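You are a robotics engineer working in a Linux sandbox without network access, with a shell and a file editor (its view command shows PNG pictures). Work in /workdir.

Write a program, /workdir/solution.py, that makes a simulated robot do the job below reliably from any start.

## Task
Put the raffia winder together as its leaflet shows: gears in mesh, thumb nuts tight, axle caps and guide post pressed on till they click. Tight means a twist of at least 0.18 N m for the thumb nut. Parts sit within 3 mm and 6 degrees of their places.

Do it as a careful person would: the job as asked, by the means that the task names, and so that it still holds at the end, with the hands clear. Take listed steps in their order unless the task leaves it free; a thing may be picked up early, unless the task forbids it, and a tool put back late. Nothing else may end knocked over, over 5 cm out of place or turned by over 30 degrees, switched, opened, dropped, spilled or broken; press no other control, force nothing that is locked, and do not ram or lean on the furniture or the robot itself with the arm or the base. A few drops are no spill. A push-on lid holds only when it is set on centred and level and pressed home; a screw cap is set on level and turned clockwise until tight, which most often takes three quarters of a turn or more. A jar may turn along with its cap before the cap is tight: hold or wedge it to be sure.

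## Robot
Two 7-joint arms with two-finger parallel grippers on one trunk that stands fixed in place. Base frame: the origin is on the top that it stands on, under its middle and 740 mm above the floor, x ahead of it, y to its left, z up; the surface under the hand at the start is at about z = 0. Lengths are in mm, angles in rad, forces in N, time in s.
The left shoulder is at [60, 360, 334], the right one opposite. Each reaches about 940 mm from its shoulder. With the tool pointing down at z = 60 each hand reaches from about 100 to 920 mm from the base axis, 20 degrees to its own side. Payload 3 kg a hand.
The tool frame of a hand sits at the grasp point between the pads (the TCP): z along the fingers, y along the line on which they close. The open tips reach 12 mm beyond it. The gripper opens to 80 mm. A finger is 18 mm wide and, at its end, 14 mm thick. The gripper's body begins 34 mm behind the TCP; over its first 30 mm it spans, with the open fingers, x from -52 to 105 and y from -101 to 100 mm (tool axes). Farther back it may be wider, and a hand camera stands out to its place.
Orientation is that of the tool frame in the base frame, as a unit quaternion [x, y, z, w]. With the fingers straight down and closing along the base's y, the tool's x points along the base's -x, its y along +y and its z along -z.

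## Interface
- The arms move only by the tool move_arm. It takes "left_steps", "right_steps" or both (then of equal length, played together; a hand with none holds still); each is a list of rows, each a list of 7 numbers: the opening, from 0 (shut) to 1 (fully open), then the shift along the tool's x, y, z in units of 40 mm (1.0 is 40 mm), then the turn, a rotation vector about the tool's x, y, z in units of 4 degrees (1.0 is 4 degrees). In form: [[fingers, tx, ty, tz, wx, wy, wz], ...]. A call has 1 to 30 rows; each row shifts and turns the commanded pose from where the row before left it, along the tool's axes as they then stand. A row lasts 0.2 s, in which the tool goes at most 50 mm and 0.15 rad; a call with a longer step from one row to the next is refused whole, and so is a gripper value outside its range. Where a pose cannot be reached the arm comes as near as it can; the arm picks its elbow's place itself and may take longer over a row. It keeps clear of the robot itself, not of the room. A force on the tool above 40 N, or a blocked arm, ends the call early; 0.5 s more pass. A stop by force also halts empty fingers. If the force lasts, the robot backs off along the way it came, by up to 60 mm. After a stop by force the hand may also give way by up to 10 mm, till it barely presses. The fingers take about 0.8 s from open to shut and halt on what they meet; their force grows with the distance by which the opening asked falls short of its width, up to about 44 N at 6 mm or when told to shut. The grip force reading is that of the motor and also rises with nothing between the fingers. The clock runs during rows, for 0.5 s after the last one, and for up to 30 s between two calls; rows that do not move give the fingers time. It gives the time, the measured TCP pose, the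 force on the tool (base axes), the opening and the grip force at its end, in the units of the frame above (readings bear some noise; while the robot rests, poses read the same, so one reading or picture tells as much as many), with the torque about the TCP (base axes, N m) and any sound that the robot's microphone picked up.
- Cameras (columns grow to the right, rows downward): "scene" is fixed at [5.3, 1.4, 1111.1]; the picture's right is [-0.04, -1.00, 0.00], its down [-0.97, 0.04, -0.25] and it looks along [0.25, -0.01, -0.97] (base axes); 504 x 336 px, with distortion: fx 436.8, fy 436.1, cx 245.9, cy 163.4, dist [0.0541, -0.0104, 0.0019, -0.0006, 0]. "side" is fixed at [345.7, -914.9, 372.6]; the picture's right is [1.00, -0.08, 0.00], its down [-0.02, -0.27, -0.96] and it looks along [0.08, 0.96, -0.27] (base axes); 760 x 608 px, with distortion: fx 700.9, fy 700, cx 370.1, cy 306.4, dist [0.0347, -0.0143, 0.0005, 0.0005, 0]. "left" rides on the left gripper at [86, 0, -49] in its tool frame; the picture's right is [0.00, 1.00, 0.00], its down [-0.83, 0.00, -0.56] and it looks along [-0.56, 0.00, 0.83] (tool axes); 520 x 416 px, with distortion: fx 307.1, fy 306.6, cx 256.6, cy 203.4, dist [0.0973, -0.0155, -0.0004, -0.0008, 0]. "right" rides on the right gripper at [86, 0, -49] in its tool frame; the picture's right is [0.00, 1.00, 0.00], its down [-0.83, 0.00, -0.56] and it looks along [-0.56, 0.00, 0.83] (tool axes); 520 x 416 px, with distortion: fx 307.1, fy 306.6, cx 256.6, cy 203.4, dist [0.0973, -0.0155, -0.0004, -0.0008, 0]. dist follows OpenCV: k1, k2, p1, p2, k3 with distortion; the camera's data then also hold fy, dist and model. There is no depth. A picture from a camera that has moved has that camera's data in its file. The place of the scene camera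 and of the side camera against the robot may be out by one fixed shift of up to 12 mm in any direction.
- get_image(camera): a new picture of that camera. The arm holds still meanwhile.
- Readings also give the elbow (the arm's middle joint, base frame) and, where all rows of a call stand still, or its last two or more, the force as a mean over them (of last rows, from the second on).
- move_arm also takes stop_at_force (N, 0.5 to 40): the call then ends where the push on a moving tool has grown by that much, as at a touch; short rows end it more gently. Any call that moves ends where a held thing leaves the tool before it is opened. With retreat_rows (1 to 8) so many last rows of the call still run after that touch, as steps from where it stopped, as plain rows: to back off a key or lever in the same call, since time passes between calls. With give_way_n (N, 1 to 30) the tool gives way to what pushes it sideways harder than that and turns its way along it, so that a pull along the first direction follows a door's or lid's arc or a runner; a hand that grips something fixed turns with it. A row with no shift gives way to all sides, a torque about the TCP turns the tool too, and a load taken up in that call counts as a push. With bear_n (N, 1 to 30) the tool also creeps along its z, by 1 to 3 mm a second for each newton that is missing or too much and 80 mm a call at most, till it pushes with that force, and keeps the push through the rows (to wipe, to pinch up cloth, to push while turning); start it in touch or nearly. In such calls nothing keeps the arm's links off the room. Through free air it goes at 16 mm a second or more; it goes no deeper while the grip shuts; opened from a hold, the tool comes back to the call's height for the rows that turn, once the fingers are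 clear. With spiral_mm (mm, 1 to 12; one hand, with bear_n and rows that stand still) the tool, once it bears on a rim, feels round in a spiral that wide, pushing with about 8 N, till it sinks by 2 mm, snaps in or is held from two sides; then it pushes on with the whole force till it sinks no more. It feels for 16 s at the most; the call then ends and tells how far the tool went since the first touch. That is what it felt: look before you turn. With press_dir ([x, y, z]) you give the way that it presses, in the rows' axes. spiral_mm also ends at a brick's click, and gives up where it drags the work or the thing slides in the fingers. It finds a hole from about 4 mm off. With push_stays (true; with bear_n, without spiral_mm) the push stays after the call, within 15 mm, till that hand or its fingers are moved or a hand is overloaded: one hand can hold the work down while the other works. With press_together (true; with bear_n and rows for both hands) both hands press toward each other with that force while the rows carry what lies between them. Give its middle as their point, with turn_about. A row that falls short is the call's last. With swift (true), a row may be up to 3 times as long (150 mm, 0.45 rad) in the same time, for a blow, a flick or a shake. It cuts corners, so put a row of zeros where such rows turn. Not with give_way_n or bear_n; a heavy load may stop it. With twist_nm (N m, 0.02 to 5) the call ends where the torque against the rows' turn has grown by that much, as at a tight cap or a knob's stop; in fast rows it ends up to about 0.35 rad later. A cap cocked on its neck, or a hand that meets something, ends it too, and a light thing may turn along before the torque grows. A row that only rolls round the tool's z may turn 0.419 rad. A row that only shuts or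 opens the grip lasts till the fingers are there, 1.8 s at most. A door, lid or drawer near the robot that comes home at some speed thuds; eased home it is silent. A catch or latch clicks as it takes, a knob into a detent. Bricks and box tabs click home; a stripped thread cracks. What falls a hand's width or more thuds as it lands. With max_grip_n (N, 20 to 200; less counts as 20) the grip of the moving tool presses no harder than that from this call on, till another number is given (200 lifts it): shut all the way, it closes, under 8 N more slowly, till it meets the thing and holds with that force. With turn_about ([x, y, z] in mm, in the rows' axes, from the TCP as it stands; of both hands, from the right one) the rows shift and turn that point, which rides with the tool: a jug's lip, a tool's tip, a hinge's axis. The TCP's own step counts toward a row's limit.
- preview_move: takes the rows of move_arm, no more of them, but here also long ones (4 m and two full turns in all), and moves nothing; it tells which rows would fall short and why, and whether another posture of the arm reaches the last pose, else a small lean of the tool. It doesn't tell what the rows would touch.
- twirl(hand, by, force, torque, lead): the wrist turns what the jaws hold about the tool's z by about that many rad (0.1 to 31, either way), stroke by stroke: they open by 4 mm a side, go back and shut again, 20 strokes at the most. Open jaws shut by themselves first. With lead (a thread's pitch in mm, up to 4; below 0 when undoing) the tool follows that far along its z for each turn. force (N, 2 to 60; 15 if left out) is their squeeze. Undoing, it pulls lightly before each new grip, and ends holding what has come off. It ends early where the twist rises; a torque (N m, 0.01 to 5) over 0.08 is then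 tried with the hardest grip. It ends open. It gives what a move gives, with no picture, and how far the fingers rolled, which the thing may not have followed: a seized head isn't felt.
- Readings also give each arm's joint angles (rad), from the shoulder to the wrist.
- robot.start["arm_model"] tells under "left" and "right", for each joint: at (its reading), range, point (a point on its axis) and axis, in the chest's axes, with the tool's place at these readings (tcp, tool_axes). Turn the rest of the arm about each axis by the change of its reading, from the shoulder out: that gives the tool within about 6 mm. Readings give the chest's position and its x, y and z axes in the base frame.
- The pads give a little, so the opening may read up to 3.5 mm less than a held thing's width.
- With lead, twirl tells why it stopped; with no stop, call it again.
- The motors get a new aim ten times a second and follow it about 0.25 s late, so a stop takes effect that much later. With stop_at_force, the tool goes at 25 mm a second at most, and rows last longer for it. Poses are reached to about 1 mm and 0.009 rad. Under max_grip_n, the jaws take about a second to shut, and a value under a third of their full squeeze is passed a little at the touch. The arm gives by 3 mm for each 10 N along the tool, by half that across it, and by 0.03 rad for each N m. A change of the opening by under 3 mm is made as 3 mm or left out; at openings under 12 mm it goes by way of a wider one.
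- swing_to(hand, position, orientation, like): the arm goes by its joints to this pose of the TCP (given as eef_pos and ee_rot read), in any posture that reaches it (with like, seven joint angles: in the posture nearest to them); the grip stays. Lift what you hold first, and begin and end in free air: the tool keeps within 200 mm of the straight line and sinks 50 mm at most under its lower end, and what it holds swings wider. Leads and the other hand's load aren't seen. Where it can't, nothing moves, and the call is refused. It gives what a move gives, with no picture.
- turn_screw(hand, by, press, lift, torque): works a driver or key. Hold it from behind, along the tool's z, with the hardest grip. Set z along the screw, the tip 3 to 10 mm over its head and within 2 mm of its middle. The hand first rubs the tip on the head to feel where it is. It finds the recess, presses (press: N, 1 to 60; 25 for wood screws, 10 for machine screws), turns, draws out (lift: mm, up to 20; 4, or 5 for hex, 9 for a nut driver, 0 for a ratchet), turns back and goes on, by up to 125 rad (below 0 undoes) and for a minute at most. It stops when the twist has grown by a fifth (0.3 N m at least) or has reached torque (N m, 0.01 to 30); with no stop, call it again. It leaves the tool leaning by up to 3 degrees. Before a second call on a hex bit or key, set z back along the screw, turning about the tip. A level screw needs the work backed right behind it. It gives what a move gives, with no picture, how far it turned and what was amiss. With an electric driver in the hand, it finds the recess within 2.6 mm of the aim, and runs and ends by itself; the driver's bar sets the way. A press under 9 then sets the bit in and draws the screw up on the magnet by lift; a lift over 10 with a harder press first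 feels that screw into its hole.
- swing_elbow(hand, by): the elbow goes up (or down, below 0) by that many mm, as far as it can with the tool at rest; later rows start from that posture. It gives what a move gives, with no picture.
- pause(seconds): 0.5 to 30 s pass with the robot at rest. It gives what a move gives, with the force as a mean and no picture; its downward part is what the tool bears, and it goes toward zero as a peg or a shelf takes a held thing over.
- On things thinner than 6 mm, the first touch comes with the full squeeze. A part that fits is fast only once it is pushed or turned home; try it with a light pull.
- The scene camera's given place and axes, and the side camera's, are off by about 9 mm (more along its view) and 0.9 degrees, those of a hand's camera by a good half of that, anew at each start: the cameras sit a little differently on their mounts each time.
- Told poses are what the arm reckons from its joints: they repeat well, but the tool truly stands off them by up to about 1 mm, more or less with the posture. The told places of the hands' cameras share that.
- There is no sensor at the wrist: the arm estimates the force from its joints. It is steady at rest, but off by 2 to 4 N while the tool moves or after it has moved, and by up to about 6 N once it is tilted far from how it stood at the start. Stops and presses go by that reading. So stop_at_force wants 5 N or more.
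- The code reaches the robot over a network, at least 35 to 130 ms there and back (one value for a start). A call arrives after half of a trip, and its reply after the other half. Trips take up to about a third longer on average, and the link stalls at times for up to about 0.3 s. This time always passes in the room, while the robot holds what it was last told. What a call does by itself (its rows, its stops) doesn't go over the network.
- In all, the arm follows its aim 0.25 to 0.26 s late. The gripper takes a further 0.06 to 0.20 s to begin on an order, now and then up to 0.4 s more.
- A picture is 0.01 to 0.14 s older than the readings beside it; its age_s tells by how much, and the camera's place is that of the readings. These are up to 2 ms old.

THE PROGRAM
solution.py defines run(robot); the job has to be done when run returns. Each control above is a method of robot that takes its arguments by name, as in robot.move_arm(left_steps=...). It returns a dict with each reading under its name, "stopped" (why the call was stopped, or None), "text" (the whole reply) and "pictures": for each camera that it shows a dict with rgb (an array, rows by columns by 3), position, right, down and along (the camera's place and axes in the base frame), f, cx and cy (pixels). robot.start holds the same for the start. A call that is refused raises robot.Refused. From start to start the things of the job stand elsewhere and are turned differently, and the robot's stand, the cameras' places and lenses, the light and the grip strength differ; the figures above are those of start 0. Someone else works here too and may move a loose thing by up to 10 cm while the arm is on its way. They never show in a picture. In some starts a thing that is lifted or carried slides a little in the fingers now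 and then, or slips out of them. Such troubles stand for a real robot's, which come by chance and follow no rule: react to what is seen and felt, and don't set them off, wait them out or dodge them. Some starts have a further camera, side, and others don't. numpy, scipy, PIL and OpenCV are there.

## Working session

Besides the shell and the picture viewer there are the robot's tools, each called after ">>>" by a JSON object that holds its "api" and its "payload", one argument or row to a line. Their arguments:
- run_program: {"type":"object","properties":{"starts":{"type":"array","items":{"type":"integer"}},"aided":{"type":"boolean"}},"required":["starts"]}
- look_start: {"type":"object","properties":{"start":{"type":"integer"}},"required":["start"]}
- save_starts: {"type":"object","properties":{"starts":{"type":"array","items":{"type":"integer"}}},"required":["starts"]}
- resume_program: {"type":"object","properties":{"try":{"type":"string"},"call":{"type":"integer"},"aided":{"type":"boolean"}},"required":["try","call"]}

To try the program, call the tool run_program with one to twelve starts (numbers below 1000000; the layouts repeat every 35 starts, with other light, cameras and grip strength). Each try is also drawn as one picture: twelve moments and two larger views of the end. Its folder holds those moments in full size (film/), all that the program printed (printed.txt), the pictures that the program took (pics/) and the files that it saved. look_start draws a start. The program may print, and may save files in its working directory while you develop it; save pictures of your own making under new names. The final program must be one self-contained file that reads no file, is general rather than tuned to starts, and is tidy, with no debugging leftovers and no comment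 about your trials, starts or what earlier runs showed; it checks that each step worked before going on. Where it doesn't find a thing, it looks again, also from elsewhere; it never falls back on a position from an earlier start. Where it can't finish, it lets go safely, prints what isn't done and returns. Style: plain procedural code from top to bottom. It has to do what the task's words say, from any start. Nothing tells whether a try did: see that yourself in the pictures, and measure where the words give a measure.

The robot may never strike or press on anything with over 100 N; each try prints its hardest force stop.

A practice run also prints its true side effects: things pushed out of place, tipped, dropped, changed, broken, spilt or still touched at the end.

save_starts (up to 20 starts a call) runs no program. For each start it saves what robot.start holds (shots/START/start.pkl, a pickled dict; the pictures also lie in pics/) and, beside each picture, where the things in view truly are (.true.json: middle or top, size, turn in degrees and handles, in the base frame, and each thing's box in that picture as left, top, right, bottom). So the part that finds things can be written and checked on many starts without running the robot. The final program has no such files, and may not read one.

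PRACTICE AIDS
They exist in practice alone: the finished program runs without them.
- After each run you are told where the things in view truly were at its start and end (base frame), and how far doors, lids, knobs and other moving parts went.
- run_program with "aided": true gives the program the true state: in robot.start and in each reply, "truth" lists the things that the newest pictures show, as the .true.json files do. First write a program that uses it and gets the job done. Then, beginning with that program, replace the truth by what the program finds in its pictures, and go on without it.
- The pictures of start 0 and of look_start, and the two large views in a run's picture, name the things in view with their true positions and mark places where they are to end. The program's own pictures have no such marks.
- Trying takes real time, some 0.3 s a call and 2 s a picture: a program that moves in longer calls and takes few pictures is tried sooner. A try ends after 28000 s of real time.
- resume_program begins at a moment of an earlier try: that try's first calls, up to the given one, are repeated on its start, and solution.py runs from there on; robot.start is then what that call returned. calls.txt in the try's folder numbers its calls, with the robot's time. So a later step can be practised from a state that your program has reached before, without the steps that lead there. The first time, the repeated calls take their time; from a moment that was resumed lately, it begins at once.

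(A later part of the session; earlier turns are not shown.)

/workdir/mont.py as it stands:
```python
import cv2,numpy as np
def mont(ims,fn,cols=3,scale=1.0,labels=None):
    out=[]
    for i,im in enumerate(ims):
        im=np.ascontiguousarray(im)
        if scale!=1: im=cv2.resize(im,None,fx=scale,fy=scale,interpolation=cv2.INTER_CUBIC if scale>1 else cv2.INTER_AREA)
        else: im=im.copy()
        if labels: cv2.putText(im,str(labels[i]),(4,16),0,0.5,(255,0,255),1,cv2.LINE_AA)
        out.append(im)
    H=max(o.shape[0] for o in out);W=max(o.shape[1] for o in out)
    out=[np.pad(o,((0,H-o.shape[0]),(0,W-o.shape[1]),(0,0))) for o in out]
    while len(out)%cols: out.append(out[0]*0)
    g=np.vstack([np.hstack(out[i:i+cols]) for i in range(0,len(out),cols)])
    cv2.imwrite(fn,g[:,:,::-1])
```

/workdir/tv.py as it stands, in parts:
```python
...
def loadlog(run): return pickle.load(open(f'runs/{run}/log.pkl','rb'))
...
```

```bash
cd /workdir; cat src/g_steps.py; cat dev.py extra.py mk.py pr.sh
```

```text
# ------------------------------------------------------------------------------ fitting the parts

def job_for(place, height, yaws=range(0, 360, 15), along=None, **more):
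    """Where a part is to sit: on the pin at this place of the base, its underside at this height."""
    seats = [compose(state['kit']['right'], upright([0, place if along is None else along, height], yaw)) for yaw in yaws]
    top = PINS[place][1] if place in PINS else 18
    return {'seats': seats, 'tip': top, 'entry': top, 'lowest': top - PALM_ROOM, 'tilts': (0, 12, 25), **more}


def seat_for(hand, seat):
    """A seat as the given hand finds it."""
    return compose(state['kit'][hand], compose(inverse(state['kit']['right']), seat))


def bring_over(hand, job):
    """Takes the held part to just above its pin and measures part and base there; gives the seat, or None."""
    load = state['load'][hand]
    for _, seat in seat_options(hand, load, job, cloud_of(all_things()), {})[:5]:
        seat = seat_for(hand, seat)
        if travel(hand, hover(seat, load['grip'], job)):
            view = look(hand)
            check_grip(hand, view)
            held = dict(kind=load['kind'], pose=compose(view['tool'], load['grip']))
            kit, _ = fit_pose([view], 'base', state['kit'][hand], np.array([0.5, 0.5, 0.2, 0, 0, 0.1]),
                              state['fitted'] + state['loose'] + [held])
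            return compose(kit, compose(inverse(state['kit'][hand]), seat))
    return None


def underside(hand):
    return placed(tool_pose(hand), state['load'][hand]['grip'][0])[2]


def lower(hand, seat, job):
    """Feels the held part down its pin, circling on the tip and turning on teeth or a square; tells if it is down."""
    grip, twists, spirals = state['load'][hand]['grip'], list(job.get('twists', ())), [2.5, 4]
    above = compose(shifted(seat, UP * (job['entry'] + 4 - seat[0][2])), inverse(grip))
    move(hand, [hover(seat, grip, job)], step=12)
    if not move(hand, [above], step=5, rest=1, stop_at_force=14)['stopped']:
        settle(hand, above)
    depth = tool_at(seat, grip, job['lowest'] + 1.5)[0][2]
    while tool_pose(hand)[0][2] > depth + 3:
        tool = tool_pose(hand)
        move(hand, [shifted(tool, UP * (depth - 1.5 - tool[0][2]))], step=3, stop_at_force=14)
        part = compose(tool_pose(hand), grip)
        if tool_pose(hand)[0][2] < depth + 3:
            break
        if part[0][2] < job['entry'] - 4 and twists:
            lifted = [shifted(part, 3 * UP), (part[0] + 3 * UP, turn(z=twists.pop(0)) @ seat[1])]
            move(hand, [compose(pose, inverse(grip)) for pose in lifted], step=12, rest=1)
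        elif spirals:
            move(hand, [], rest=2, bear_n=9, spiral_mm=spirals.pop(0), press_dir=(-UP @ tool[1]).tolist())
        else:
            move(hand, [shifted(tool_pose(hand), UP * (job['tip'] + 14 - underside(hand)))], step=10)
            return False
    return True


def rolls(opening, *angles):
    """Rows that only roll the tool; positive angles are clockwise from above."""
    return [[opening / 80, 0, 0, 0, 0, 0, angle / 4] for angle in angles]


def screw(hand, seat):
    """Spins a thumb nut down with a light grip, then turns it with a firm one; tells whether it has got tight.

    It is tight when the twist ends two strokes running.
    """
    end = seat[0] + UP * (TIPS - 2), turn(z=-48) @ tool_pose(hand)[1]
    spin = 3 * (rolls(34, 0, -24, -24, -24, -24) + rolls(22.5, 0, 24, 24, 24, 24))
    regrip = rolls(34, 0, -24, -24, 0, 0, 6, 6, 0) + rolls(0, 0, 0, 0)
    state['opening'][hand], jams = 34, 0

    def play(rows, **options):
        stopped = str(call('move_arm', **{hand + '_steps': rows}, **options)['stopped'] or '')
        tight = 'torque' in stopped and grip_width(hand) > 20
        if stopped or options:
            set_opening(hand, 34)
            move(hand, [end])
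        return 'tight' if tight else 'jammed' if stopped else 'free'

    if move(hand, [end], stop_at_force=20)['stopped']:
        return False
    for spins in (8, 1, 1, 1, 1, 2, 2):
        results = [play(spin) for _ in range(spins)]
        for _ in range(2):
            results += [play(regrip), play(rolls(0, *[3] * 12), twist_nm=TIGHT)]
        jams += results.count('jammed')
        if results.count('tight') == 2 or jams > 2:
            break
    return results.count('tight') == 2


def press(hand):
    """Presses the held cap or post on, the second time harder, until it clicks."""
    for force in (22, 34):
        if not state['clicked']:
            move(hand, [shifted(tool_pose(hand), -20 * UP)], step=2, stop_at_force=force)
            move(hand, [], rest=2)


def push_home(hand, top):
    """Presses on the top of a cap or the post with the shut fingertips until it clicks."""
    above = top + UP * (TIPS + 20), tool_pose(hand)[1]
    set_opening(hand, 0)
    for _ in range(2):
        if not state['clicked']:
            move(hand, [above], step=20, rest=1)
            move(hand, [shifted(above, -42 * UP)], step=4, stop_at_force=39)
            move(hand, [above], step=10)
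    move(hand, [shifted(above, 25 * UP)], step=20)
    set_opening(hand, 40)


def on_pin(view, kind, seat, rises):
    """The pose, so far above its seat, at which a view best shows a part on its pin, and its outline's match."""
    yaws = np.linspace(-180, 180, 9) / SHAPES[kind]['teeth'] if 'teeth' in SHAPES[kind] else [0]
    pose, _ = search_pose([view], kind, seat, mesh([0], [0], rises), yaws, all_things())
    freedom = np.array([0.4, 0.4, 0.5, 0, 0, 4 * ('period' in SHAPES[kind])])
    return fit_pose([view], kind, pose, freedom, all_things())


def confirm(hand, kind, seat):
    """Looks whether a part sits on its seat, if need be also from elsewhere, and lists it as fitted if so."""
    for yaws in (None, (0, 40, -40), (-80, 80, -40)):
        view = view_of(seat[0], 220, yaws, (0, -12, 12, 28)) if yaws else look(hand)
        if view:
            pose, match = on_pin(view, kind, seat, range(-2, 3))
            higher, higher_match = on_pin(view, kind, seat, range(6, 19))
            if match > 0.25 and (match > higher_match - 0.1 or higher[0][2] < seat[0][2] + 4):
                state['fitted'].append(dict(kind=kind, pose=pose, score=match))
                return True
    note_fall(kind, seat[0])
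    return False


def put_back(hand):
    """Leaves whatever a hand holds on the nearest free place of the table."""
    load = state['load'][hand]
    if load:
        part = dict(kind=load['kind'], pose=compose(tool_pose(hand), load['grip']))
        set_down(hand, best_spots(part, hand, load, part['pose'][0], lambda left: 0)[1])


def deliver(hand, job):
    """Takes the held part down its pin and lets go; gives where it is, or None if it has had to be put back."""
    for _ in range(2):
        seat = bring_over(hand, job)
        if seat and lower(hand, seat, job):
            if state['load'][hand]['kind'] in PRESSED:
                press(hand)
            return upright(seat[0], yaw_of(let_go(hand)['pose'][1]))
    put_back(hand)
    return None


def caught_by_pin(hand, load, job):
    """The seat of a part that has slipped right above its pin and dropped onto it, or None."""
    seat = seat_for(hand, job['seats'][0])
    if np.linalg.norm((compose(tool_pose(hand), load['grip'])[0] - seat[0])[:2]) < 8:
        set_opening(hand, min(load['width'] + 8, 80))
        rise(hand, job['tip'])
        if on_pin(look(hand), load['kind'], seat, range(-2, 3))[1] > SURE:
            state['to find'].discard(load['kind'])
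            return seat
    return None


def install(kind, job):
    """One attempt to take a part from the table to its seat; tells whether it sits there."""
    hand = fetch(kind, job)
    state['clicked'], load = False, state['load'][hand]
    try:
        seat = deliver(hand, job)
    except Slip:
        seat = caught_by_pin(hand, load, job)
        if not seat:
            raise
    if not seat:
        return False
    tight = kind != 'nut' or screw(hand, seat)
    rise(hand, max(job['tip'], seat[0][2] + height_of(kind)))
    seat = shifted(seat, -UP * job.get('sinks', 0))
    if kind in PRESSED and not state['clicked']:
        push_home(hand, seat[0] + UP * height_of(kind))
    if not tight or kind in PRESSED and not state['clicked']:
        raise Trouble(f'the {kind} does not ' + ('click' if tight else 'get tight'))
    return confirm(hand, kind, seat)


def fit(kind, job):
    """Fits a part, beginning anew if it jams or is lost on the way."""
    for _ in range(8):
        try:
            if install(kind, job):
                return
        except Slip as slip:
            print(f'Looking for it again: {slip}.')
    raise Trouble(f'the {kind} does not get to its seat')


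def yaw_on_base(kind):
    part = next(part for part in state['fitted'] if part['kind'] == kind)
    return yaw_of(state['kit']['right'][1].T @ part['pose'][1])


def meshing_yaws(kind, neighbour):
    """The yaws at which a gear's gaps take the teeth of the gear before it."""
    own, other = (360 / SHAPES[gear]['teeth'] for gear in (kind, neighbour))
    phase = (yaw_on_base(neighbour) + 90) / other
    return 90 + (0.5 - phase + np.arange(SHAPES[kind]['teeth'])) * own


def job_of(kind, place):
    if kind in ('bush', 'spool'):
        return job_for(place, 18)
    if kind == 'small gear':
        return job_for(place, 28, [90, -90])
    if kind == 'middle gear':
        return job_for(place, 28, meshing_yaws(kind, 'small gear'), twists=(2.5, -2.5, 5, -5, 7.5, -7.5, 10, -10))
    if kind == 'large gear':
        yaws = [yaw for yaw in meshing_yaws(kind, 'middle gear') if abs(wrap(yaw, 90)) <= 9]
        return job_for(place, 28, yaws, twists=(2, -2, 4, -4, 6, -6, 8, -8))
    if kind == 'pillar':
        return job_for(place, 18, entry=52.5)
    if kind == 'guard':
        return job_for(place, 46, [0], along=-53, entry=52.5, lowest=0)
    if kind == 'nut':
        return job_for(place, 58, tilts=(0,), swing=(-48, 48), sinks=6)
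    if kind == 'wheel':
        return job_for(place, 53.7, [-90 + wrap(yaw_on_base('large gear'), 90)], twists=(2, -2, 4, -4, 6, -6))
    if kind == 'reel':
        return job_for(place, 53.5, entry=126, twists=(12, 24, 36, 48, 60, 72, 84))
    if kind == 'core':
        return job_for(place, 59, entry=106)
    if kind == 'flange':
        return job_for(place, 107)
    if kind == 'cap':
        return job_for(place, PINS[place][1] - 8, tilts=(0,), lowest=0, sinks=4.5)
    return job_for(place, 4, tilts=(0,), entry=13, sinks=4)


STEPS = [('bush', TALL_AXLE), ('bush', SHORT_AXLE), ('bush', MEDIUM_AXLE), ('small gear', TALL_AXLE),
         ('middle gear', SHORT_AXLE), ('large gear', MEDIUM_AXLE), ('pillar', NEAR_STUD), ('pillar', FAR_STUD),
         ('guard', TALL_AXLE), ('nut', FAR_STUD), ('nut', NEAR_STUD), ('wheel', MEDIUM_AXLE), ('reel', TALL_AXLE),
         ('core', TALL_AXLE), ('flange', TALL_AXLE), ('cap', TALL_AXLE), ('cap', MEDIUM_AXLE), ('spool', WOODEN_PIN),
         ('post', POST_HOLE)]


def begin(robot):
    state.clear()
    state.update({'robot': robot, 'reading': robot.start, 'fitted': [], 'last seen': {}, 'no good': [], 'mount': {},
                  'fix': dict.fromkeys(HANDS, np.zeros(6)), 'opening': dict.fromkeys(HANDS, 80), 'clicked': False,
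                  'load': dict.fromkeys(HANDS), 'parked': dict.fromkeys(HANDS, False), 'fallen': set(),
                  'to find': set()})
    for hand in HANDS:
        state['mount'][hand] = compose(inverse(tool_pose(hand)), make_view(robot.start['pictures'][hand])['told'])


def run(robot):
    begin(robot)
    try:
        survey()
        for kind, place in STEPS:
            fit(kind, job_of(kind, place))
        print('The winder is put together.')
    except (Trouble, robot.Refused) as trouble:
        print(f'Stopped: {trouble}. Not fitted:', ', '.join(kind for kind, _ in STEPS[len(state['fitted']):]))
    for hand, action in itertools.product(HANDS, (put_back, park)):
        try:
            action(hand)
        except (Trouble, robot.Refused) as trouble:
            print(f'While clearing the {hand} hand: {trouble}.')


# DEV ONLY
import pickle, base64, traceback, time
np.set_printoptions(suppress=True, precision=1, linewidth=200)
DEV = dict(n=0, log=[], tag='', cpu=0)
NAME={'brass bush':'bush','hand wheel':'wheel','card core':'core','top flange':'flange','small raffia spool':'spool','thumb nut':'nut','gear guard':'guard'}
def say(*a):
    with open('dev.txt', 'a') as f: print(f'[{DEV["n"]}]', *a, file=f)
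def _wrap(name, after=None, before=None):
    f = globals().get(name)
    if f is None: return
    def g(*a, **k):
        pre = before(*a, **k) if before else None
        r = f(*a, **k)
        if after: after(r, pre, *a, **k)
        return r
    globals()[name] = g
def _truth(kind, near):
    T = DEV.get('truth') or []
    T = T['things'] if isinstance(T, dict) else T
    L = [x for x in T if NAME.get(x['name'], x['name']) == kind]
    if not L: return None
    x = min(L, key=lambda x: np.linalg.norm(np.array(x['centre']) - near))
    return x
def _err(kind, pose):
    x = _truth(kind, pose[0])
    if x is None: return ''
    c = placed(pose, [0, 0, height_of(kind) / 2])
    s = f'err {c - np.array(x["centre"])} tilt {x["tilt"]}'
    if 'period' in SHAPES[kind]:
        s += f' yawerr {wrap(yaw_of(pose[1]) - x["yaw"] - (11.25 if kind == "middle gear" else 90 if kind == "guard" else 0), 360 / SHAPES[kind].get("teeth", 2 if kind=="guard" else 4)):.1f}'
    return s
def _call(r, pre, control, **k):
    DEV['n'] += 1
    if control == 'get_image':
        DEV['truth'] = r.get('truth')
        DEV['log'].append(dict(name=f'{DEV["n"]} {DEV["tag"]}', hand=k['camera'], pic=r['pictures'][k['camera']], truth=r.get('truth'),
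                               r={a: b for a, b in state['reading'].items() if a != 'pictures'},
                               state=pickle.dumps({a: b for a, b in state.items() if a not in ('robot', 'reading')})))
    elif control == 'preview_move':
        if 'every row' not in r['text']: say('PREVIEW', r['text'][:160].replace('\n', ' '))
    else:
        extra = [l for l in r['text'].split('\n') if not l.startswith(('left_', 'right_', 't:', 'chest', 'left joints', 'right joints', 'stop', 'truth'))]
        h = k.get('hand') or ('left' if 'left_steps' in k else 'right')
        if r['stopped'] or extra or DEV.get('verbose'):
            say(' ', control[:5], h[0], tool_pose(h)[0], 'F', np.array(r[h + '_force']), 'Mz', r[h + '_moment'][2], 'w', r[h + '_grip_width'], '|', (r['stopped'] or '')[11:95], '|', ' '.join(extra)[:300])
        if abs(r[h + '_joint angles'][2]) > 0.9 and abs(DEV.get('q3' + h, 0)) <= 0.9: say('ELBOW', h, np.array(r[h + '_joint angles']), r[h + '_elbow'])
        DEV['q3' + h] = r[h + '_joint angles'][2]
def _d(h, t):
    c = to_polar(h, t); return f'{h[0]}{c[1]:.0f} y{c[3]:.0f} t{c[4]:.0f} ro{c[5]:.0f}'
_wrap('call', _call)
_wrap('pick_up', lambda r, pre, part, hand, tool: say('pick', part['kind'], part['pose'][0], _d(hand, tool), 'score', round(part['score'], 2), r, *(['LEAN', round(lean_of(part['kind'], part['pose']))] if lean_of(part['kind'], part['pose']) > 3 else []), 'w', grip_width(hand), _err(part['kind'], part['pose'])))
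def _cg(r, pre, hand, view):
    load = state['load'][hand]
    if not load: return
    say('grip', np.round(r, 2), 'moved', load['grip'][0] - pre[0], turn_vector(load['grip'][1] @ pre[1].T), _err(load['kind'], compose(view['tool'], load['grip'])))
_wrap('check_grip', _cg, lambda hand, view: state['load'][hand]['grip'])
_wrap('bring_over', lambda r, pre, hand, job: say('over', _d(hand, tool_pose(hand)), *(('seat', r[0], 'shift', (r[0] - job['seats'][0][0])) if r else ('NONE',))))
_wrap('lower', lambda r, pre, hand, seat, job: say('lowered', r, round(underside(hand), 1), 'off', (placed(tool_pose(hand), state['load'][hand]['grip'][0]) - seat[0])[:2]))
def _conf(r, pre, hand, kind, seat):
    say('confirm', r, 'seat yaw', round(yaw_of(seat[1]), 1))
_wrap('on_pin', lambda r, pre, view, kind, seat, rises: say('on pin', r[0][0] - seat[0], 'yaw', round(yaw_of(r[0][1]), 1), 'match', round(r[1], 2), _err(kind, r[0])))
_wrap('confirm', _conf)
_wrap('set_down', lambda r, pre, hand, job: say('set down', r, tool_pose(hand)[0], _d(hand, tool_pose(hand))))
_wrap('find_guard', lambda r, pre, view, near: say('find guard', r[0][0], round(r[1], 2), round(lean_of('guard', r[0])), _err('guard', r[0])))
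_wrap('caught_by_pin', lambda r, *a: say('caught', bool(r)))
_wrap('search_for', lambda r, pre, kinds: len(kinds) == 1 and say('found', [(p['pose'][0].round().tolist(), round(lean_of(p['kind'], p['pose'])), round(float(p['score']), 2), _err(p['kind'], p['pose'])) for p in loose(kinds[0])]), lambda kinds: say('search', [k for k in kinds if missing(k) > 0], [(p['kind'], round(p['score'], 2)) for p in state['loose'] if p['score'] < SURE]))
_wrap('calibrate_hand', lambda r, pre, hand, kit: say('calib', hand, r[0], r[1][0], round(yaw_of(r[1][1]), 2), len(r[2])))
_wrap('survey', lambda r, pre: say('survey', 'leaflet', [local(state['kit']['right'], f['pose'][0]) for f in state['fixed'] if f['kind'] == 'leaflet'], ' '.join(f'{p["kind"]}:{p["score"]:.2f}' for p in state['loose'])))
def _save(i):
    pickle.dump(dict({a: b for a, b in state.items() if a not in ('robot', 'reading')}, n=DEV['n'], i=i), open(f'state_{i}.pkl', 'wb'))
def _fit_before(kind, *a):
    i = len(state['fitted']); _save(i); DEV['tag'] = kind
    say('=====', i, kind, 't', state['reading']['t'])
    if i >= UNTIL: raise KeyboardInterrupt
_wrap('fit', None, _fit_before)
_run = run
def run(robot):
    global survey, STEPS
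    if RESUME:
        saved = pickle.loads(base64.b64decode(RESUME))
        DEV['n'] = saved.pop('n'); STEPS = STEPS[saved.pop('i'):]
        survey = lambda: state.update({'fallen': set(), 'to find': set(), **saved})
        def _begin(robot): state.update(robot=robot, reading=robot.start, clicked=False)
        globals()['begin'] = _begin
    try:
        _run(robot)
    except KeyboardInterrupt:
        pass
    except Exception:
        print(traceback.format_exc()[-1500:])
    finally:
        say('end t', state['reading']['t'], 'cpu', round(time.process_time()))
        pickle.dump(DEV['log'], open('log.pkl', 'wb'))

# DEV: lets parts go in mid-carry
DROPS = {'bush': 3, 'pillar': 2, 'nut': 2, 'cap': 2}
_travel = travel
def travel(hand, goal, opening=None):
    load = state['load'][hand]
    key = load and (load['kind'], len(state['fitted']))
    if load and DROPS.get(load['kind']) and load['standing'] and key not in DEV.setdefault('dropped', []):
        DEV['dropped'].append(key)
        DROPS[load['kind']] -= 1
        rng = np.random.default_rng(int(abs(state['kit']['left'][0][0]) * 1000) + len(state['fitted']))
        cloud = cloud_of(all_things())
        poses = next(routes(hand, tool_pose(hand), goal, grip_width(hand), cloud, load), None)
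        if poses:
            k = int(rng.uniform(0, 0.8) * len(poses))
            if k: move(hand, poses[:k])
            here = tool_pose(hand); polar = to_polar(hand, here); tilt = 0
            for tilt in (rng.uniform(45, 70), 45, -35, 30):
                pose = from_polar(hand, [*polar[:4], tilt, 0])
                if strain(hand, pose) < np.inf and gaps(hand, pose, 60, cloud, 10, load).min() > 10:
                    move(hand, [pose]); break
            say('DROP', load['kind'], tool_pose(hand)[0], 'kit', local(state['kit'][hand], tool_pose(hand)[0]), round(tilt))
            set_opening(hand, min(load['width'] + 14, 80)); set_opening(hand, 0)
    return _travel(hand, goal, opening)
# python mk.py [until] [run_dir step] ; extra.py is appended when present and EXTRA=1
import sys,os,base64,pickle
src=''.join(open('src/'+f).read() for f in sorted(os.listdir('src')) if f.endswith('.py'))
if sys.argv[1:2]==['final']: open('solution.py','w').write(src); sys.exit()
until=int(sys.argv[1]) if len(sys.argv)>1 else 99
res=''
if len(sys.argv)>3:
    b=open(f'runs/{sys.argv[2]}/state_{sys.argv[3]}.pkl','rb').read();res=base64.b64encode(b).decode();print('resume at call',pickle.loads(b)['n'])
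extra=open('extra.py').read() if os.environ.get('EXTRA') else ''
open('solution.py','w').write(src+extra+open('dev.py').read()+f'\nUNTIL={until}\nRESUME={res!r}\n'+("DEV['verbose']=1\n" if os.environ.get('V') else ''))
f=runs/$1/dev.txt; [ -f $f ] || f=runs/$1/printed.txt
sed 's/the force on the tool changed by as much as was asked[^|]*/FORCE /; s/move_ //; s/ | *| *$//; s/ | $//; s/row [0-9]* ([a-z]* hand): //; s/it sank and bears again[^|]*/SANK /; s/the [a-z]* tool went since the first touch/went/; s/  */ /g; s/\[ /[/g' $f | grep -v 'swing .*out of reach' | cut -c1-${2:-170}
```

```bash
cd /workdir; sh pr.sh 027_start1 220 | head -120 | awk 'NR<=30 || NR%6==0'; echo ......; sh pr.sh 027_start1 200 | grep -v PREVIEW | tail -60
```

```text
[12] ELBOW right [0.2 -0.2 0.9 2.2 0.1 1.5 -0.1] [38.2, -296.9, 653.9]
[38] calib right [1.1 0.2 -2.6 0.2 0.3 0.1] [335.3 -135.3 0. ] 0.04 5
[56] calib left [2.6 4.4 1.7 0.1 0.3 -0.9] [334.9 -134.8 0. ] 0.13 5
[56] search [] [('large gear', np.float64(0.46))]
[62] survey leaflet [array([178., -3., 0.])] guard:1.00 post:1.00 wheel:0.80 middle gear:0.92 large gear:0.78 flange:0.81 bush:0.91 reel:0.69 spool:0.72 nut:0.78 cap:0.83 nut:0.79 bush:0.82 core:0.76 bush:0.78 cap:0.77 s
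[62] ===== 0 bush t 115.4
[68] pick bush [450.3 -330.1 -0.1] r391 y26 t0 ro0 score 0.83 True w 18.0 err [0.3 -0.1 -0.4] tilt 0
[70] DROP bush [412.1 -231.5 170.3] kit [76.7 -96.3 170.3] 49
[71] r [412.1 -231.4 170.2] F [0.9 1.2 -4.1] Mz -0.24 w 33.1 | | heard: thud
[72] caught False
[72] search ['bush'] []
[75] found [([261.0, -119.0, -0.0], 0, 0.91, ''), ([261.0, 214.0, -0.0], 0, 0.78, ''), ([405.0, -336.0, -0.0], 0, 0.76, '')]
[81] pick bush [404.5 -335.7 -0. ] r347 y-4 t12 ro0 score 0.82 True w 18.0 
[84] grip 0.59 moved [-0.4 -0. -0.1] [-0. -0. 0.] err [0.7 0.3 -0.2] tilt 180
[84] over r356 y6 t12 ro-0 seat [335.5 -137.3 18.1] shift [0.2 0. 0.1]
[87] lowered True 94.4 off [0.3 0.2]
[90] on pin [-0.1 -0. -1.1] yaw 44.7 match 0.64 
[90] on pin [-0.2 0.4 6. ] yaw 44.7 match 0.52 
[90] confirm True seat yaw 44.7
[90] ===== 1 bush t 163.4
[100] pick bush [260.6 -118.4 -0.3] l520 y-83 t12 ro0 score 0.91 True w 18.0 
[102] DROP bush [254.7 -122.6 82.9] kit [-80.2 12.4 82.9] 53
[104] caught False
[104] search ['bush'] []
[105] PREVIEW left hand would fall short: row 1, 2, 3, 4, 5, 6, 7, 8, 9, 10, 11, 12, 13 (row 1: the arm would meet the other arm; short by 45.0 mm and 0.0 rad; another postur
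[106] PREVIEW left hand would fall short: row 2, 3, 4, 5, 6, 7, 8, 9, 10, 11, 12, 13, 14, 15 (row 2: the arm would meet the other arm; short by 90.0 mm and 0.0 rad; another p
[107] PREVIEW left hand would fall short: row 1, 2, 3, 4, 5, 6, 7, 8, 9, 10, 11, 12, 13, 14, 15, 16 (row 1: the arm would meet the other arm; short by 45.0 mm and 0.0 rad; an
[108] PREVIEW left hand would fall short: row 1, 2, 3, 4, 5, 6, 7, 8, 9, 10, 11, 12, 13, 14, 15 (row 1: the arm would meet the other arm; short by 68.0 mm and 0.0 rad; anothe
[109] PREVIEW left hand would fall short: row 1, 2, 3, 4, 5, 6, 7, 8, 9, 10, 11, 12, 13, 14, 15, 16, 17, 18, 19 (row 1: the arm would meet the other arm; short by 45.0 mm and
[110] PREVIEW left hand would fall short: row 1, 2, 3, 4, 5, 6, 7, 8, 9, 10, 11, 12, 13, 14, 15, 16, 17 (row 1: the arm would meet the other arm; short by 45.0 mm and 0.0 rad
[116] PREVIEW left hand would fall short: row 1, 2, 3, 4, 5, 6, 7, 8, 9, 10, 11, 12, 13, 14, 15, 16, 17, 18, 19, 20 (row 1: the arm would meet the other arm; short by 68.0 mm
[122] PREVIEW left hand would fall short: row 1, 2, 3, 4, 5, 6, 7, 8, 9, 10, 11, 12, 13, 14, 15, 16, 17, 18 (row 1: the arm would meet the other arm; short by 45.0 mm and 0.0
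[128] PREVIEW left hand would fall short: row 1, 2, 3, 4, 5, 6, 7, 8, 9, 10, 11, 12, 13, 14, 15, 16, 17, 18, 19 (row 1: the arm would meet the other arm; short by 68.0 mm and
[134] PREVIEW left hand would fall short: row 2, 3, 4, 5, 6, 7, 8, 9, 10, 11, 12, 13, 14, 15, 16, 17, 18, 19, 20 (row 2: the arm would meet the other arm; short by 90.0 mm an
[140] PREVIEW left hand would fall short: row 1, 2, 3, 4, 5, 6, 7, 8, 9, 10, 11, 12, 13, 14, 15, 16, 17, 18 (row 1: the arm would meet the other arm; short by 23.0 mm and 0.0
[146] PREVIEW left hand would fall short: row 2, 3, 4, 5, 6, 7, 8, 9, 10, 11, 12, 13, 14, 15, 16, 17, 18, 19 (row 2: the arm would meet the other arm; short by 90.0 mm and 0.
[152] PREVIEW left hand would fall short: row 1, 2, 3, 4, 5, 6, 7, 8, 9, 10, 11, 12, 13, 14, 15, 16, 17 (row 1: the arm would meet the other arm; short by 23.0 mm and 0.0 rad
[158] PREVIEW left hand would fall short: row 1, 2, 3, 4, 5, 6, 7, 8, 9, 10, 11, 12, 13, 14, 15, 16, 17 (row 1: the arm would meet the other arm; short by 45.0 mm and 0.0 rad
[164] PREVIEW left hand would fall short: row 1, 2, 3, 4, 5, 6, 7, 8, 9, 10, 11, 12, 13, 14, 15 (row 1: the arm would meet the other arm; short by 68.0 mm and 0.0 rad; anothe
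[173] PREVIEW left hand would fall short: row 2, 3, 4, 5, 6, 7, 8, 9, 10, 11, 12, 13, 14, 15, 16, 17, 18, 19, 20, 21 (row 2: the arm would meet the other arm; short by 17.0 m
[179] PREVIEW left hand would fall short: row 2, 3, 4, 5, 6, 7, 8, 9, 10, 11, 12, 13, 14, 15, 16, 17, 18, 19 (row 2: the arm would meet the other arm; short by 62.0 mm and 0.
[185] PREVIEW left hand would fall short: row 2, 3, 4, 5, 6, 7, 8, 9, 10, 11, 12, 13, 14, 15, 16, 17, 18, 19, 20 (row 2: the arm would meet the other arm; short by 17.0 mm an
[191] PREVIEW left hand would fall short: row 2, 3, 4, 5, 6, 7, 8, 9, 10, 11, 12, 13, 14, 15, 16, 17, 18 (row 2: the arm would meet the other arm; short by 62.0 mm and 0.0 ra
[197] PREVIEW left hand would fall short: row 2, 3, 4, 5, 6, 7, 8, 9, 10, 11, 12, 13, 14, 15, 16, 17, 18 (row 2: the arm would meet the other arm; short by 62.0 mm and 0.0 ra
[203] PREVIEW left hand would fall short: row 2, 3, 4, 5, 6, 7, 8, 9, 10, 11, 12, 13, 14, 15, 16, 17 (row 2: the arm would meet the other arm; short by 17.0 mm and 0.0 rad; a
......
[12] ELBOW right [0.2 -0.2 0.9 2.2 0.1 1.5 -0.1] [38.2, -296.9, 653.9]
[38] calib right [1.1 0.2 -2.6 0.2 0.3 0.1] [335.3 -135.3 0. ] 0.04 5
[56] calib left [2.6 4.4 1.7 0.1 0.3 -0.9] [334.9 -134.8 0. ] 0.13 5
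[56] search [] [('large gear', np.float64(0.46))]
[62] survey leaflet [array([178., -3., 0.])] guard:1.00 post:1.00 wheel:0.80 middle gear:0.92 large gear:0.78 flange:0.81 bush:0.91 reel:0.69 spool:0.72 nut:0.78 cap:0.83 nut:0.79 bush:0.82 core:0.76 
[62] ===== 0 bush t 115.4
[68] pick bush [450.3 -330.1 -0.1] r391 y26 t0 ro0 score 0.83 True w 18.0 err [0.3 -0.1 -0.4] tilt 0
[70] DROP bush [412.1 -231.5 170.3] kit [76.7 -96.3 170.3] 49
[71] r [412.1 -231.4 170.2] F [0.9 1.2 -4.1] Mz -0.24 w 33.1 | | heard: thud
[72] caught False
[72] search ['bush'] []
[75] found [([261.0, -119.0, -0.0], 0, 0.91, ''), ([261.0, 214.0, -0.0], 0, 0.78, ''), ([405.0, -336.0, -0.0], 0, 0.76, '')]
[81] pick bush [404.5 -335.7 -0. ] r347 y-4 t12 ro0 score 0.82 True w 18.0 
[84] grip 0.59 moved [-0.4 -0. -0.1] [-0. -0. 0.] err [0.7 0.3 -0.2] tilt 180
[84] over r356 y6 t12 ro-0 seat [335.5 -137.3 18.1] shift [0.2 0. 0.1]
[87] lowered True 94.4 off [0.3 0.2]
[90] on pin [-0.1 -0. -1.1] yaw 44.7 match 0.64 
[90] on pin [-0.2 0.4 6. ] yaw 44.7 match 0.52 
[90] confirm True seat yaw 44.7
[90] ===== 1 bush t 163.4
[100] pick bush [260.6 -118.4 -0.3] l520 y-83 t12 ro0 score 0.91 True w 18.0 
[102] DROP bush [254.7 -122.6 82.9] kit [-80.2 12.4 82.9] 53
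[104] caught False
[104] search ['bush'] []
[238] found [([261.0, 214.0, -0.0], 0, 0.78, ''), ([278.0, -118.0, -0.0], 0, 0.72, '')]
[306] pick bush [261. 213.9 -0.1] r609 y19 t12 ro0 score 0.78 False w 26.9 
[377] pick bush [262.9 212.6 0. ] r608 y19 t0 ro0 score 0.78 True w 17.3 
[380] grip 0.79 moved [-0.2 -0. -0.1] [-0. -0. 0.] 
[381] r [319.6 160.4 14.7] F [0.2 -0.8 0.1] Mz -0.1 w 17.0 | FORCE
[383] set down True [319.2 160. 59.3] r581 y12 t0 ro-0
[385] ELBOW right [-2.2 1.4 2. 2.3 -1.1 1.8 0.9] [-58.9, -652.0, 417.9]
[391] pick bush [319.6 160.2 0. ] l328 y-7 t12 ro0 score 1 False w 0.0 
[395] pick bush [319.6 160.2 0. ] l328 y8 t12 ro0 score 1 False w 0.0 
[399] pick bush [319.6 160.2 0. ] l328 y-22 t12 ro0 score 1 False w 0.0 
[403] pick bush [319.6 160.2 0. ] l328 y-37 t12 ro0 score 1 False w 0.0 
[407] pick bush [319.6 160.2 0. ] l328 y23 t12 ro0 score 1 False w 0.0 
[411] pick bush [319.6 160.2 0. ] l328 y-52 t12 ro0 score 1 False w 0.0 
[415] pick bush [319.6 160.2 0. ] l328 y38 t12 ro0 score 1 False w 0.0 
[419] pick bush [319.6 160.2 0. ] l328 y-67 t12 ro0 score 1 False w 0.0 
[423] pick bush [319.6 160.2 0. ] l328 y67 t12 ro0 score 1 False w 0.0 
[427] pick bush [319.6 160.2 0. ] l328 y-82 t12 ro0 score 1 False w 0.0 
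[431] pick bush [319.6 160.2 0. ] l328 y82 t12 ro0 score 1 False w 0.0 
[503] pick bush [319.7 160.1 0. ] r582 y12 t12 ro0 score 1 True w 17.0 
[505] ELBOW right [-0.4 -0.3 1.1 2.9 0.9 0.6 0.9] [28.0, -267.0, 645.9]
[508] r [332.1 -173. 123.9] F [-2.1 2. 2.2] Mz -0.23 w 17.0 | the force on the tool passed its limit at 58 N (the readings are 
[583] grip 0.5 moved [0.1 -0. -0. ] [0. -0.1 -0. ] 
[584] r [380.8 -399.7 15.2] F [-0.5 0.4 -1.3] Mz -0.23 w 17.0 | the force on the tool passed its limit at 40 N (the readings are
[586] set down True [380.7 -399.6 59.8] r323 y7 t12 ro0
[588] end t 400.3 cpu 132
```

```bash
cd /workdir; cat tv.py; cat kin.py; cat sim.py; ls runs/027_start1 runs/027_start1/pics | head -30
```

```text
import os,pickle,json,time,sys
exec(''.join(open('src/'+f).read() for f in sorted(os.listdir('src')) if f.endswith('.py')))
from mont import mont
np.set_printoptions(suppress=True,precision=2,linewidth=200)
def truth(s):
    return json.load(open(f'shots/{s%35}/pics/000_scene.true.json'))['things']
def truekit(s):
    g=[x for x in truth(s) if x['name']=='gear guard'][0];R=turn(z=g['yaw']+90)
    return np.array([*g['centre'][:2],0])-R@[115,0,0],R
def toolpose(r,h): return np.array(r[h+'_eef_pos'],float),Rotation.from_quat(r[h+'_ee_rot']).as_matrix()
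def lview(l):
    h=l['hand']
    v=make_view(l['pic']) if h=='scene' else make_view(l['pic'],toolpose(l['r'],h),l['r'][h+'_grip_width'])
    v['rgb']=l['pic']['rgb'];v['name']=l['name'];v['hand']=h;return v
def draw(v,X,scale=1,col=(0,255,0),im=None):
    if im is None: im=cv2.resize(v['rgb'],None,fx=scale,fy=scale,interpolation=cv2.INTER_CUBIC)
    for u in project(v,X): cv2.circle(im,(int(round((u[0]+.5)*scale-.5)),int(round((u[1]+.5)*scale-.5))),int(scale>1.4),col,-1)
    return im
def drawthing(v,kind,pose,scale=1,im=None,col=(0,255,0)):
    return draw(v,placed(pose,edges_in(v,kind,pose)[0]),scale,col,im)
NAME={'brass bush':'bush','hand wheel':'wheel','card core':'core','top flange':'flange','small raffia spool':'spool','thumb nut':'nut','gear guard':'guard'}
def trueparts(T):
    out=[]
    for x in T:
        k=NAME.get(x['name'],x['name'])
        if k in SHAPES: out.append(dict(kind=k,pose=upright([*x['centre'][:2],x['foot_top_z'][0]],x['yaw']+(11.25 if k=='middle gear' else 90 if k=='guard' else 0)),tilt=x['tilt']))
    return out
def loadlog(run): return pickle.load(open(f'runs/{run}/log.pkl','rb'))
def sview(l,final=None):
    """view as the program saw it, with state restored"""
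    state.clear(); state.update(pickle.loads(l['state'])); state['reading']=l['r']
    if final: state['fix']=final['fix']
    h=l['hand']; v=make_view(l['pic'],opening=l['r'][h+'_grip_width']); v['tool']=compose(v['told'],inverse(state['mount'][h]))
    v=corrected(v,state['fix'][h]); v['rgb']=l['pic']['rgb']; v['name']=l['name']; v['hand']=h; return v
def nview(run,l):
    """view with state restored and the camera calibrated anew"""
    F=pickle.load(open('fix24.pkl','rb'));s=int(run.split('start')[1])
    if not run.startswith('024'): return sview(l)
    v=sview(l,dict(fix={h:F[s,h][0] for h in HANDS}));state['kit']={h:F[s,h][1] for h in HANDS};return v
def crop(v,im,centre,scale,half=110):
    u=(project(v,np.array(centre))*scale).astype(int);h=int(half*scale)
    im=np.pad(im,((h,h),(h,h),(0,0)));u=np.clip(u,0,[im.shape[1]-2*h,im.shape[0]-2*h]);return im[u[1]:u[1]+2*h,u[0]:u[0]+2*h]
def nearest_truth(l,kind,pos):
    T=l['truth'];T=T['things'] if isinstance(T,dict) else T or []
    T=[x for x in T if NAME.get(x['name'],x['name'])==kind]
    return min(T,key=lambda x:np.linalg.norm(np.array(x['centre'])-pos)) if T else None
from lib0 import *
def skew(a): return np.array([[0,-a[2],a[1]],[a[2],0,-a[0]],[-a[1],a[0],0.]])
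def rot(v): return cv2.Rodrigues(np.asarray(v,float))[0]
def rotvec(R): return Rot.from_matrix(R).as_rotvec()
def arm(start,h):
    m=start['arm_model'][h]; c=np.array(start['chest position'])
    ax=np.array(m['axis']); ax/=np.linalg.norm(ax,axis=1)[:,None]
    return dict(at=np.array(m['at']),lim=np.array(m['range']),pt=np.array(m['point'])+c,ax=ax,tcp=np.array(m['tcp'])+c,R=Rot.from_matrix(np.array(m['tool_axes']).T).as_matrix())
def fk(A,q):
    R=np.eye(3);t=np.zeros(3);P=[];X=[]
    for i in range(7):
        p=R@A['pt'][i]+t;a=R@A['ax'][i];P.append(p);X.append(a)
        Q=rot(a*(q[i]-A['at'][i]));R=Q@R;t=Q@(t-p)+p
    return R@A['tcp']+t,R@A['R'],np.array(P),np.array(X)
def ik(A,p,R,q,it=60,m=0.03):
    q=np.array(q,float)
    for _ in range(it):
        p0,R0,P,X=fk(A,q)
        e=np.r_[(p-p0)/300,rotvec(R@R0.T)]
        J=np.vstack([np.cross(X,p0-P).T/300,X.T,np.eye(7)[2]*0.05])
        e=np.r_[e,-q[2]*0.05]
        d=np.linalg.solve(J.T@J+1e-4*np.eye(7),J.T@e)
        d*=min(1,0.4/np.abs(d).max())
        q=np.clip(q+d,A['lim'][:,0]+m,A['lim'][:,1]-m)
        if np.abs(d).max()<1e-4: break
    p0,R0,P,X=fk(A,q)
    return q,np.linalg.norm(p-p0)+300*np.linalg.norm(rotvec(R@R0.T))
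# offline planner check on the true layouts
from tv import *
def setup(s):
    k=truekit(s)
    state.clear()
    state.update({'fitted': [], 'last seen': {}, 'no good': [],'load': dict.fromkeys(HANDS), 'parked': dict.fromkeys(HANDS, False),'fallen':set(),'to find':set()})
    set_kit(k,compose(k,upright([float(os.environ.get('LX',170)),0,0])))
    P=[dict(p,score=1,eye=UP) for p in trueparts(truth(s)) if p['kind']!='guard']
    state['loose']+=P
def describe(h,t): 
    c=to_polar(h,t);return f'{h[0]}{c[1]:.0f} y{c[3]:.0f}'+(f' t{c[4]:.0f}' if abs(c[4])>1 else '')+(f' ro{c[5]:.0f}' if abs(c[5])>1 else '')
def simulate(s,verbose=False):
    setup(s);out=[];t0=time.time();cur={}
    for kind,place in STEPS:
        if not loose(kind):
            if 'gear' in kind: state['fitted'].append(dict(kind=kind,pose=job_for(place,28)['seats'][0]))
            continue
        job=job_of(kind,place);note=''
        try:
            for it in range(10):
                part,hand,tool,aside=next_move(kind,job)
                home=next(g for g in (from_polar(hand,[SIDE[hand]*b,d,z,0,0,0]) for b in (55,35,15,-5,-25) for d,z in ((400,330),(340,420))) if gaps(hand,g,80,cloud_of(all_things())).min()>45)
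                if not next(routes(hand,home,backed_off(tool),load_of(part,tool)['opening'],cloud_of(all_things()),None),None):
                    state['no good'].append((hand,tool));note+=f' NOWAY[{describe(hand,tool)}]';continue
                load=load_of(part,tool);grip=load['grip']
                if load['shift']>ONLY_SLID:
                    part['pose']=shifted(part['pose'],(compose(tool,grip)[0]-part['pose'][0])*[1,1,0]);note+=f' NUDGE[{describe(hand,tool)} z{tool[0][2]:.0f}]';continue
                forget(part);k=part['kind']
                j=aside[0] if aside else job
                c,seat=seat_options(hand,load,j,cloud_of(all_things()),{})[0]
                goal=compose(shifted(seat,UP*(30 if aside else job['tip']+14-seat[0][2])),inverse(grip))
                way=next(routes(hand,backed_off(tool),goal,SHAPES[k]['hold'][0],cloud_of(all_things()),load),None)
                if not aside: break
                note+=f' via[{k} {describe(hand,tool)} > {describe(hand,goal)} d{np.linalg.norm(seat[0]-part["pose"][0]):.0f}{"" if way else " NOROUTE"}]'
                state['loose'].append(dict(part,pose=seat))
            else: raise Trouble('loop')
        except Trouble as e:
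            part=loose(kind)[0]
            out.append(f'{kind} FAIL {e} {local(state["kit"]["left"],part["pose"][0])[:2].round()} {note}');forget(part);state['fitted'].append(dict(kind=kind,pose=job['seats'][0]));continue
        cost=pose_cost(hand,tool,load['opening'],cloud_of(all_things()))+c
        line_=f'{kind} {cost:.1f} {describe(hand,tool)} -> {describe(hand,tool_at(seat,grip,job["lowest"]))}'+(f' H {max(p[0][2] for p in way):.0f}' if way else ' NOROUTE')+(f' z{tool[0][2]:.0f} sh{load["shift"]:.0f}' if kind=='guard' else '')+note
        if verbose or cost>6 or not way or 'NO' in note or kind=='guard': out.append(line_)
        elif note: out.append(kind+' via'+''.join('+'+w.split()[0] for w in note.split('via[')[1:] if not w.startswith(kind)))
        state['fitted'].append(dict(kind=kind,pose=seat))
    print(s,f'{time.time()-t0:.0f}s',('\n   ' if verbose else ' | ').join(out),flush=True)
if __name__=='__main__':
    for s in sys.argv[2:]: simulate(int(s),sys.argv[1]=='v')
runs/027_start1:
calls.txt
dev.txt
film
film.png
log.pkl
pics
printed.txt
solution.py
state_0.pkl
state_1.pkl

runs/027_start1/pics:
000_left.json
000_left.png
000_right.json
000_right.png
000_scene.json
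000_scene.png
000_side.json
000_side.png
006_left.json
006_left.png
009_left.json
009_left.png
016_right.json
016_right.png
020_right.json
020_right.png
024_right.json
```

```bash
cd /workdir; sed -n '90,112p' runs/027_start1/calls.txt | cut -c1-170; grep -v preview runs/027_start1/calls.txt | sed -n '75,100p' | cut -c1-150; cat runs/027_start1/printed.txt | tail -5; python - <<'E'
from tv import *
for l in loadlog('027_start1')[-22:]:
    r=l['r']
    print(l['name'],l['hand'],'L',np.round(r['left_eef_pos']),np.round(r['left_elbow']),'R',np.round(r['right_eef_pos']),np.round(r['right_elbow']),np.round(r['right_joint angles'],1))
E
```

```text
90 163.5 s get_image
91 164.8 s preview_move
92 170.0 s move_arm
93 170.2 s preview_move
94 176.9 s move_arm
95 178.7 s move_arm
96 180.2 s swing_elbow
97 180.3 s get_image
98 186.4 s move_arm
99 187.4 s move_arm
100 188.8 s move_arm
101 189.6 s move_arm
102 191.2 s move_arm
103 192.4 s move_arm
104 193.6 s move_arm
105 193.8 s preview_move
106 193.9 s preview_move
107 194.1 s preview_move
108 194.3 s preview_move
109 194.5 s preview_move
110 194.7 s preview_move
111 194.8 s preview_move
112 195.1 s preview_move
102 191.2 s move_arm
103 192.4 s move_arm
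104 193.6 s move_arm
170 210.9 s move_arm
171 211.0 s get_image
237 226.5 s move_arm
238 226.6 s get_image
372 274.9 s move_arm
373 276.4 s swing_elbow
374 276.5 s get_image
375 280.7 s move_arm
376 281.6 s move_arm
377 282.8 s move_arm
379 285.4 s move_arm
380 285.4 s get_image
381 288.2 s move_arm
382 289.2 s move_arm
383 290.6 s move_arm
385 301.0 s move_arm
386 303.7 s move_arm
387 305.0 s swing_elbow
497 349.4 s move_arm
498 351.4 s move_arm
499 353.7 s swing_elbow
500 353.8 s get_image
501 358.0 s move_arm
Looking for it again: the bush slipped from the fingers.
Looking for it again: the bush slipped from the fingers.
Stopped: the right arm was stopped on its way. Not fitted: bush, bush, small gear, middle gear, large gear, pillar, pillar, guard, nut, nut, wheel, reel, core, flange, cap, cap, spool, post
29  right L [290. 688. 331.] [-44. 364. 643.] R [ 313. -247.  206.] [ -36. -370.  646.] [ 0.2 -0.5  0.2  2.9  0.2  1.   0.2]
32  right L [290. 687. 331.] [-44. 364. 643.] R [291. -26. 176.] [  57. -311.  657.] [ 0.4 -0.2  0.6  2.7  0.2  0.6  0.8]
35  right L [290. 687. 331.] [-44. 364. 643.] R [ 304. -128.  176.] [  13. -356.  657.] [ 0.5 -0.4  0.3  2.9  0.2  0.6 -0.2]
38  right L [290. 687. 331.] [-44. 364. 643.] R [ 336. -182.  176.] [  23. -376.  658.] [ 0.5 -0.4  0.1  2.9  0.   0.6 -1. ]
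44  left L [336. -90. 177.] [142. 252. 631.] R [ 292. -687.  330.] [ -21. -345.  650.] [-0.6 -0.5 -0.4  2.5 -0.2  1.1  0.2]
47  left L [ 304. -144.  175.] [143. 223. 619.] R [ 292. -687.  330.] [ -21. -345.  650.] [-0.6 -0.5 -0.4  2.5 -0.2  1.1  0.2]
50  left L [ 291. -246.  176.] [149. 161. 577.] R [ 292. -687.  330.] [ -21. -345.  650.] [-0.6 -0.5 -0.4  2.5 -0.2  1.1  0.2]
53  left L [291. -26. 177.] [ 98. 295. 652.] R [ 292. -688.  330.] [ -21. -345.  650.] [-0.6 -0.5 -0.4  2.5 -0.2  1.1  0.2]
56  left L [303. -58. 176.] [113. 273. 644.] R [ 292. -688.  330.] [ -21. -345.  650.] [-0.6 -0.5 -0.4  2.5 -0.2  1.1  0.2]
62  right L [287. 687. 330.] [ 11. 314. 654.] R [ 506. -468.  116.] [ 242. -396.  603.] [-0.2  0.4 -0.1  2.2  0.   1.1 -0. ]
65 bush right L [287. 687. 330.] [ 11. 314. 654.] R [ 450. -330.   74.] [ 190. -355.  634.] [-0.   0.2  0.1  2.7 -0.   0.2 -0.4]
75 bush right L [287. 687. 330.] [ 11. 314. 654.] R [ 432. -224.  216.] [ 139. -332.  650.] [ 0.1  0.   0.3  2.3  0.   1.3 -0. ]
78 bush right L [286. 688. 330.] [ 11. 314. 654.] R [ 413. -336.   76.] [ 178. -357.  639.] [-0.1  0.1  0.1  2.7 -0.   0.5  0.1]
84 bush right L [287. 687. 330.] [ 11. 314. 654.] R [ 336. -136.  168.] [  64. -322.  658.] [ 0.3 -0.2  0.4  2.7  0.1  0.8 -0.2]
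90 bush right L [287. 687. 330.] [ 11. 314. 654.] R [ 336. -136.  168.] [  64. -322.  658.] [ 0.3 -0.2  0.4  2.7  0.1  0.8 -0.2]
97 bush left L [ 257. -124.   79.] [146. 181. 593.] R [ 292. -688.  331.] [ -14. -339.  651.] [-0.6 -0.5 -0.3  2.5 -0.2  1.1  0.1]
171 bush right L [ 255. -123.   82.] [ 89. 120. 554.] R [ 271. -106.  216.] [  66. -334.  660.] [ 0.7 -0.2  0.2  2.6  0.   1.3 -0. ]
238 bush right L [ 255. -123.   82.] [ 89. 120. 554.] R [ 321. -120.  215.] [  93. -324.  657.] [ 0.6 -0.1  0.1  2.5  0.   1.3 -0. ]
374 bush right L [ 255. -123.   82.] [ 89. 120. 554.] R [261. 214.  74.] [ 190. -153.  551.] [ 0.9  0.6  0.3  2.  -0.3  0.6 -0.1]
380 bush right L [ 255. -122.   82.] [ 89. 120. 554.] R [319. 160.  45.] [ 216. -169.  548.] [ 0.8  0.6  0.3  2.1 -0.4  0.5  0. ]
500 bush right L [ 254. -123.   82.] [ 89. 120. 554.] R [322. 167.  75.] [ 186. -149.  549.] [ 1.   0.6  0.1  1.9 -0.2  0.9 -0.1]
583 bush right L [ 256. -118.   67.] [ 93. 115. 547.] R [ 381. -400.   44.] [ 187. -432.  626.] [-0.9  0.2  0.6  2.8 -0.5  0.4  0.2]
```

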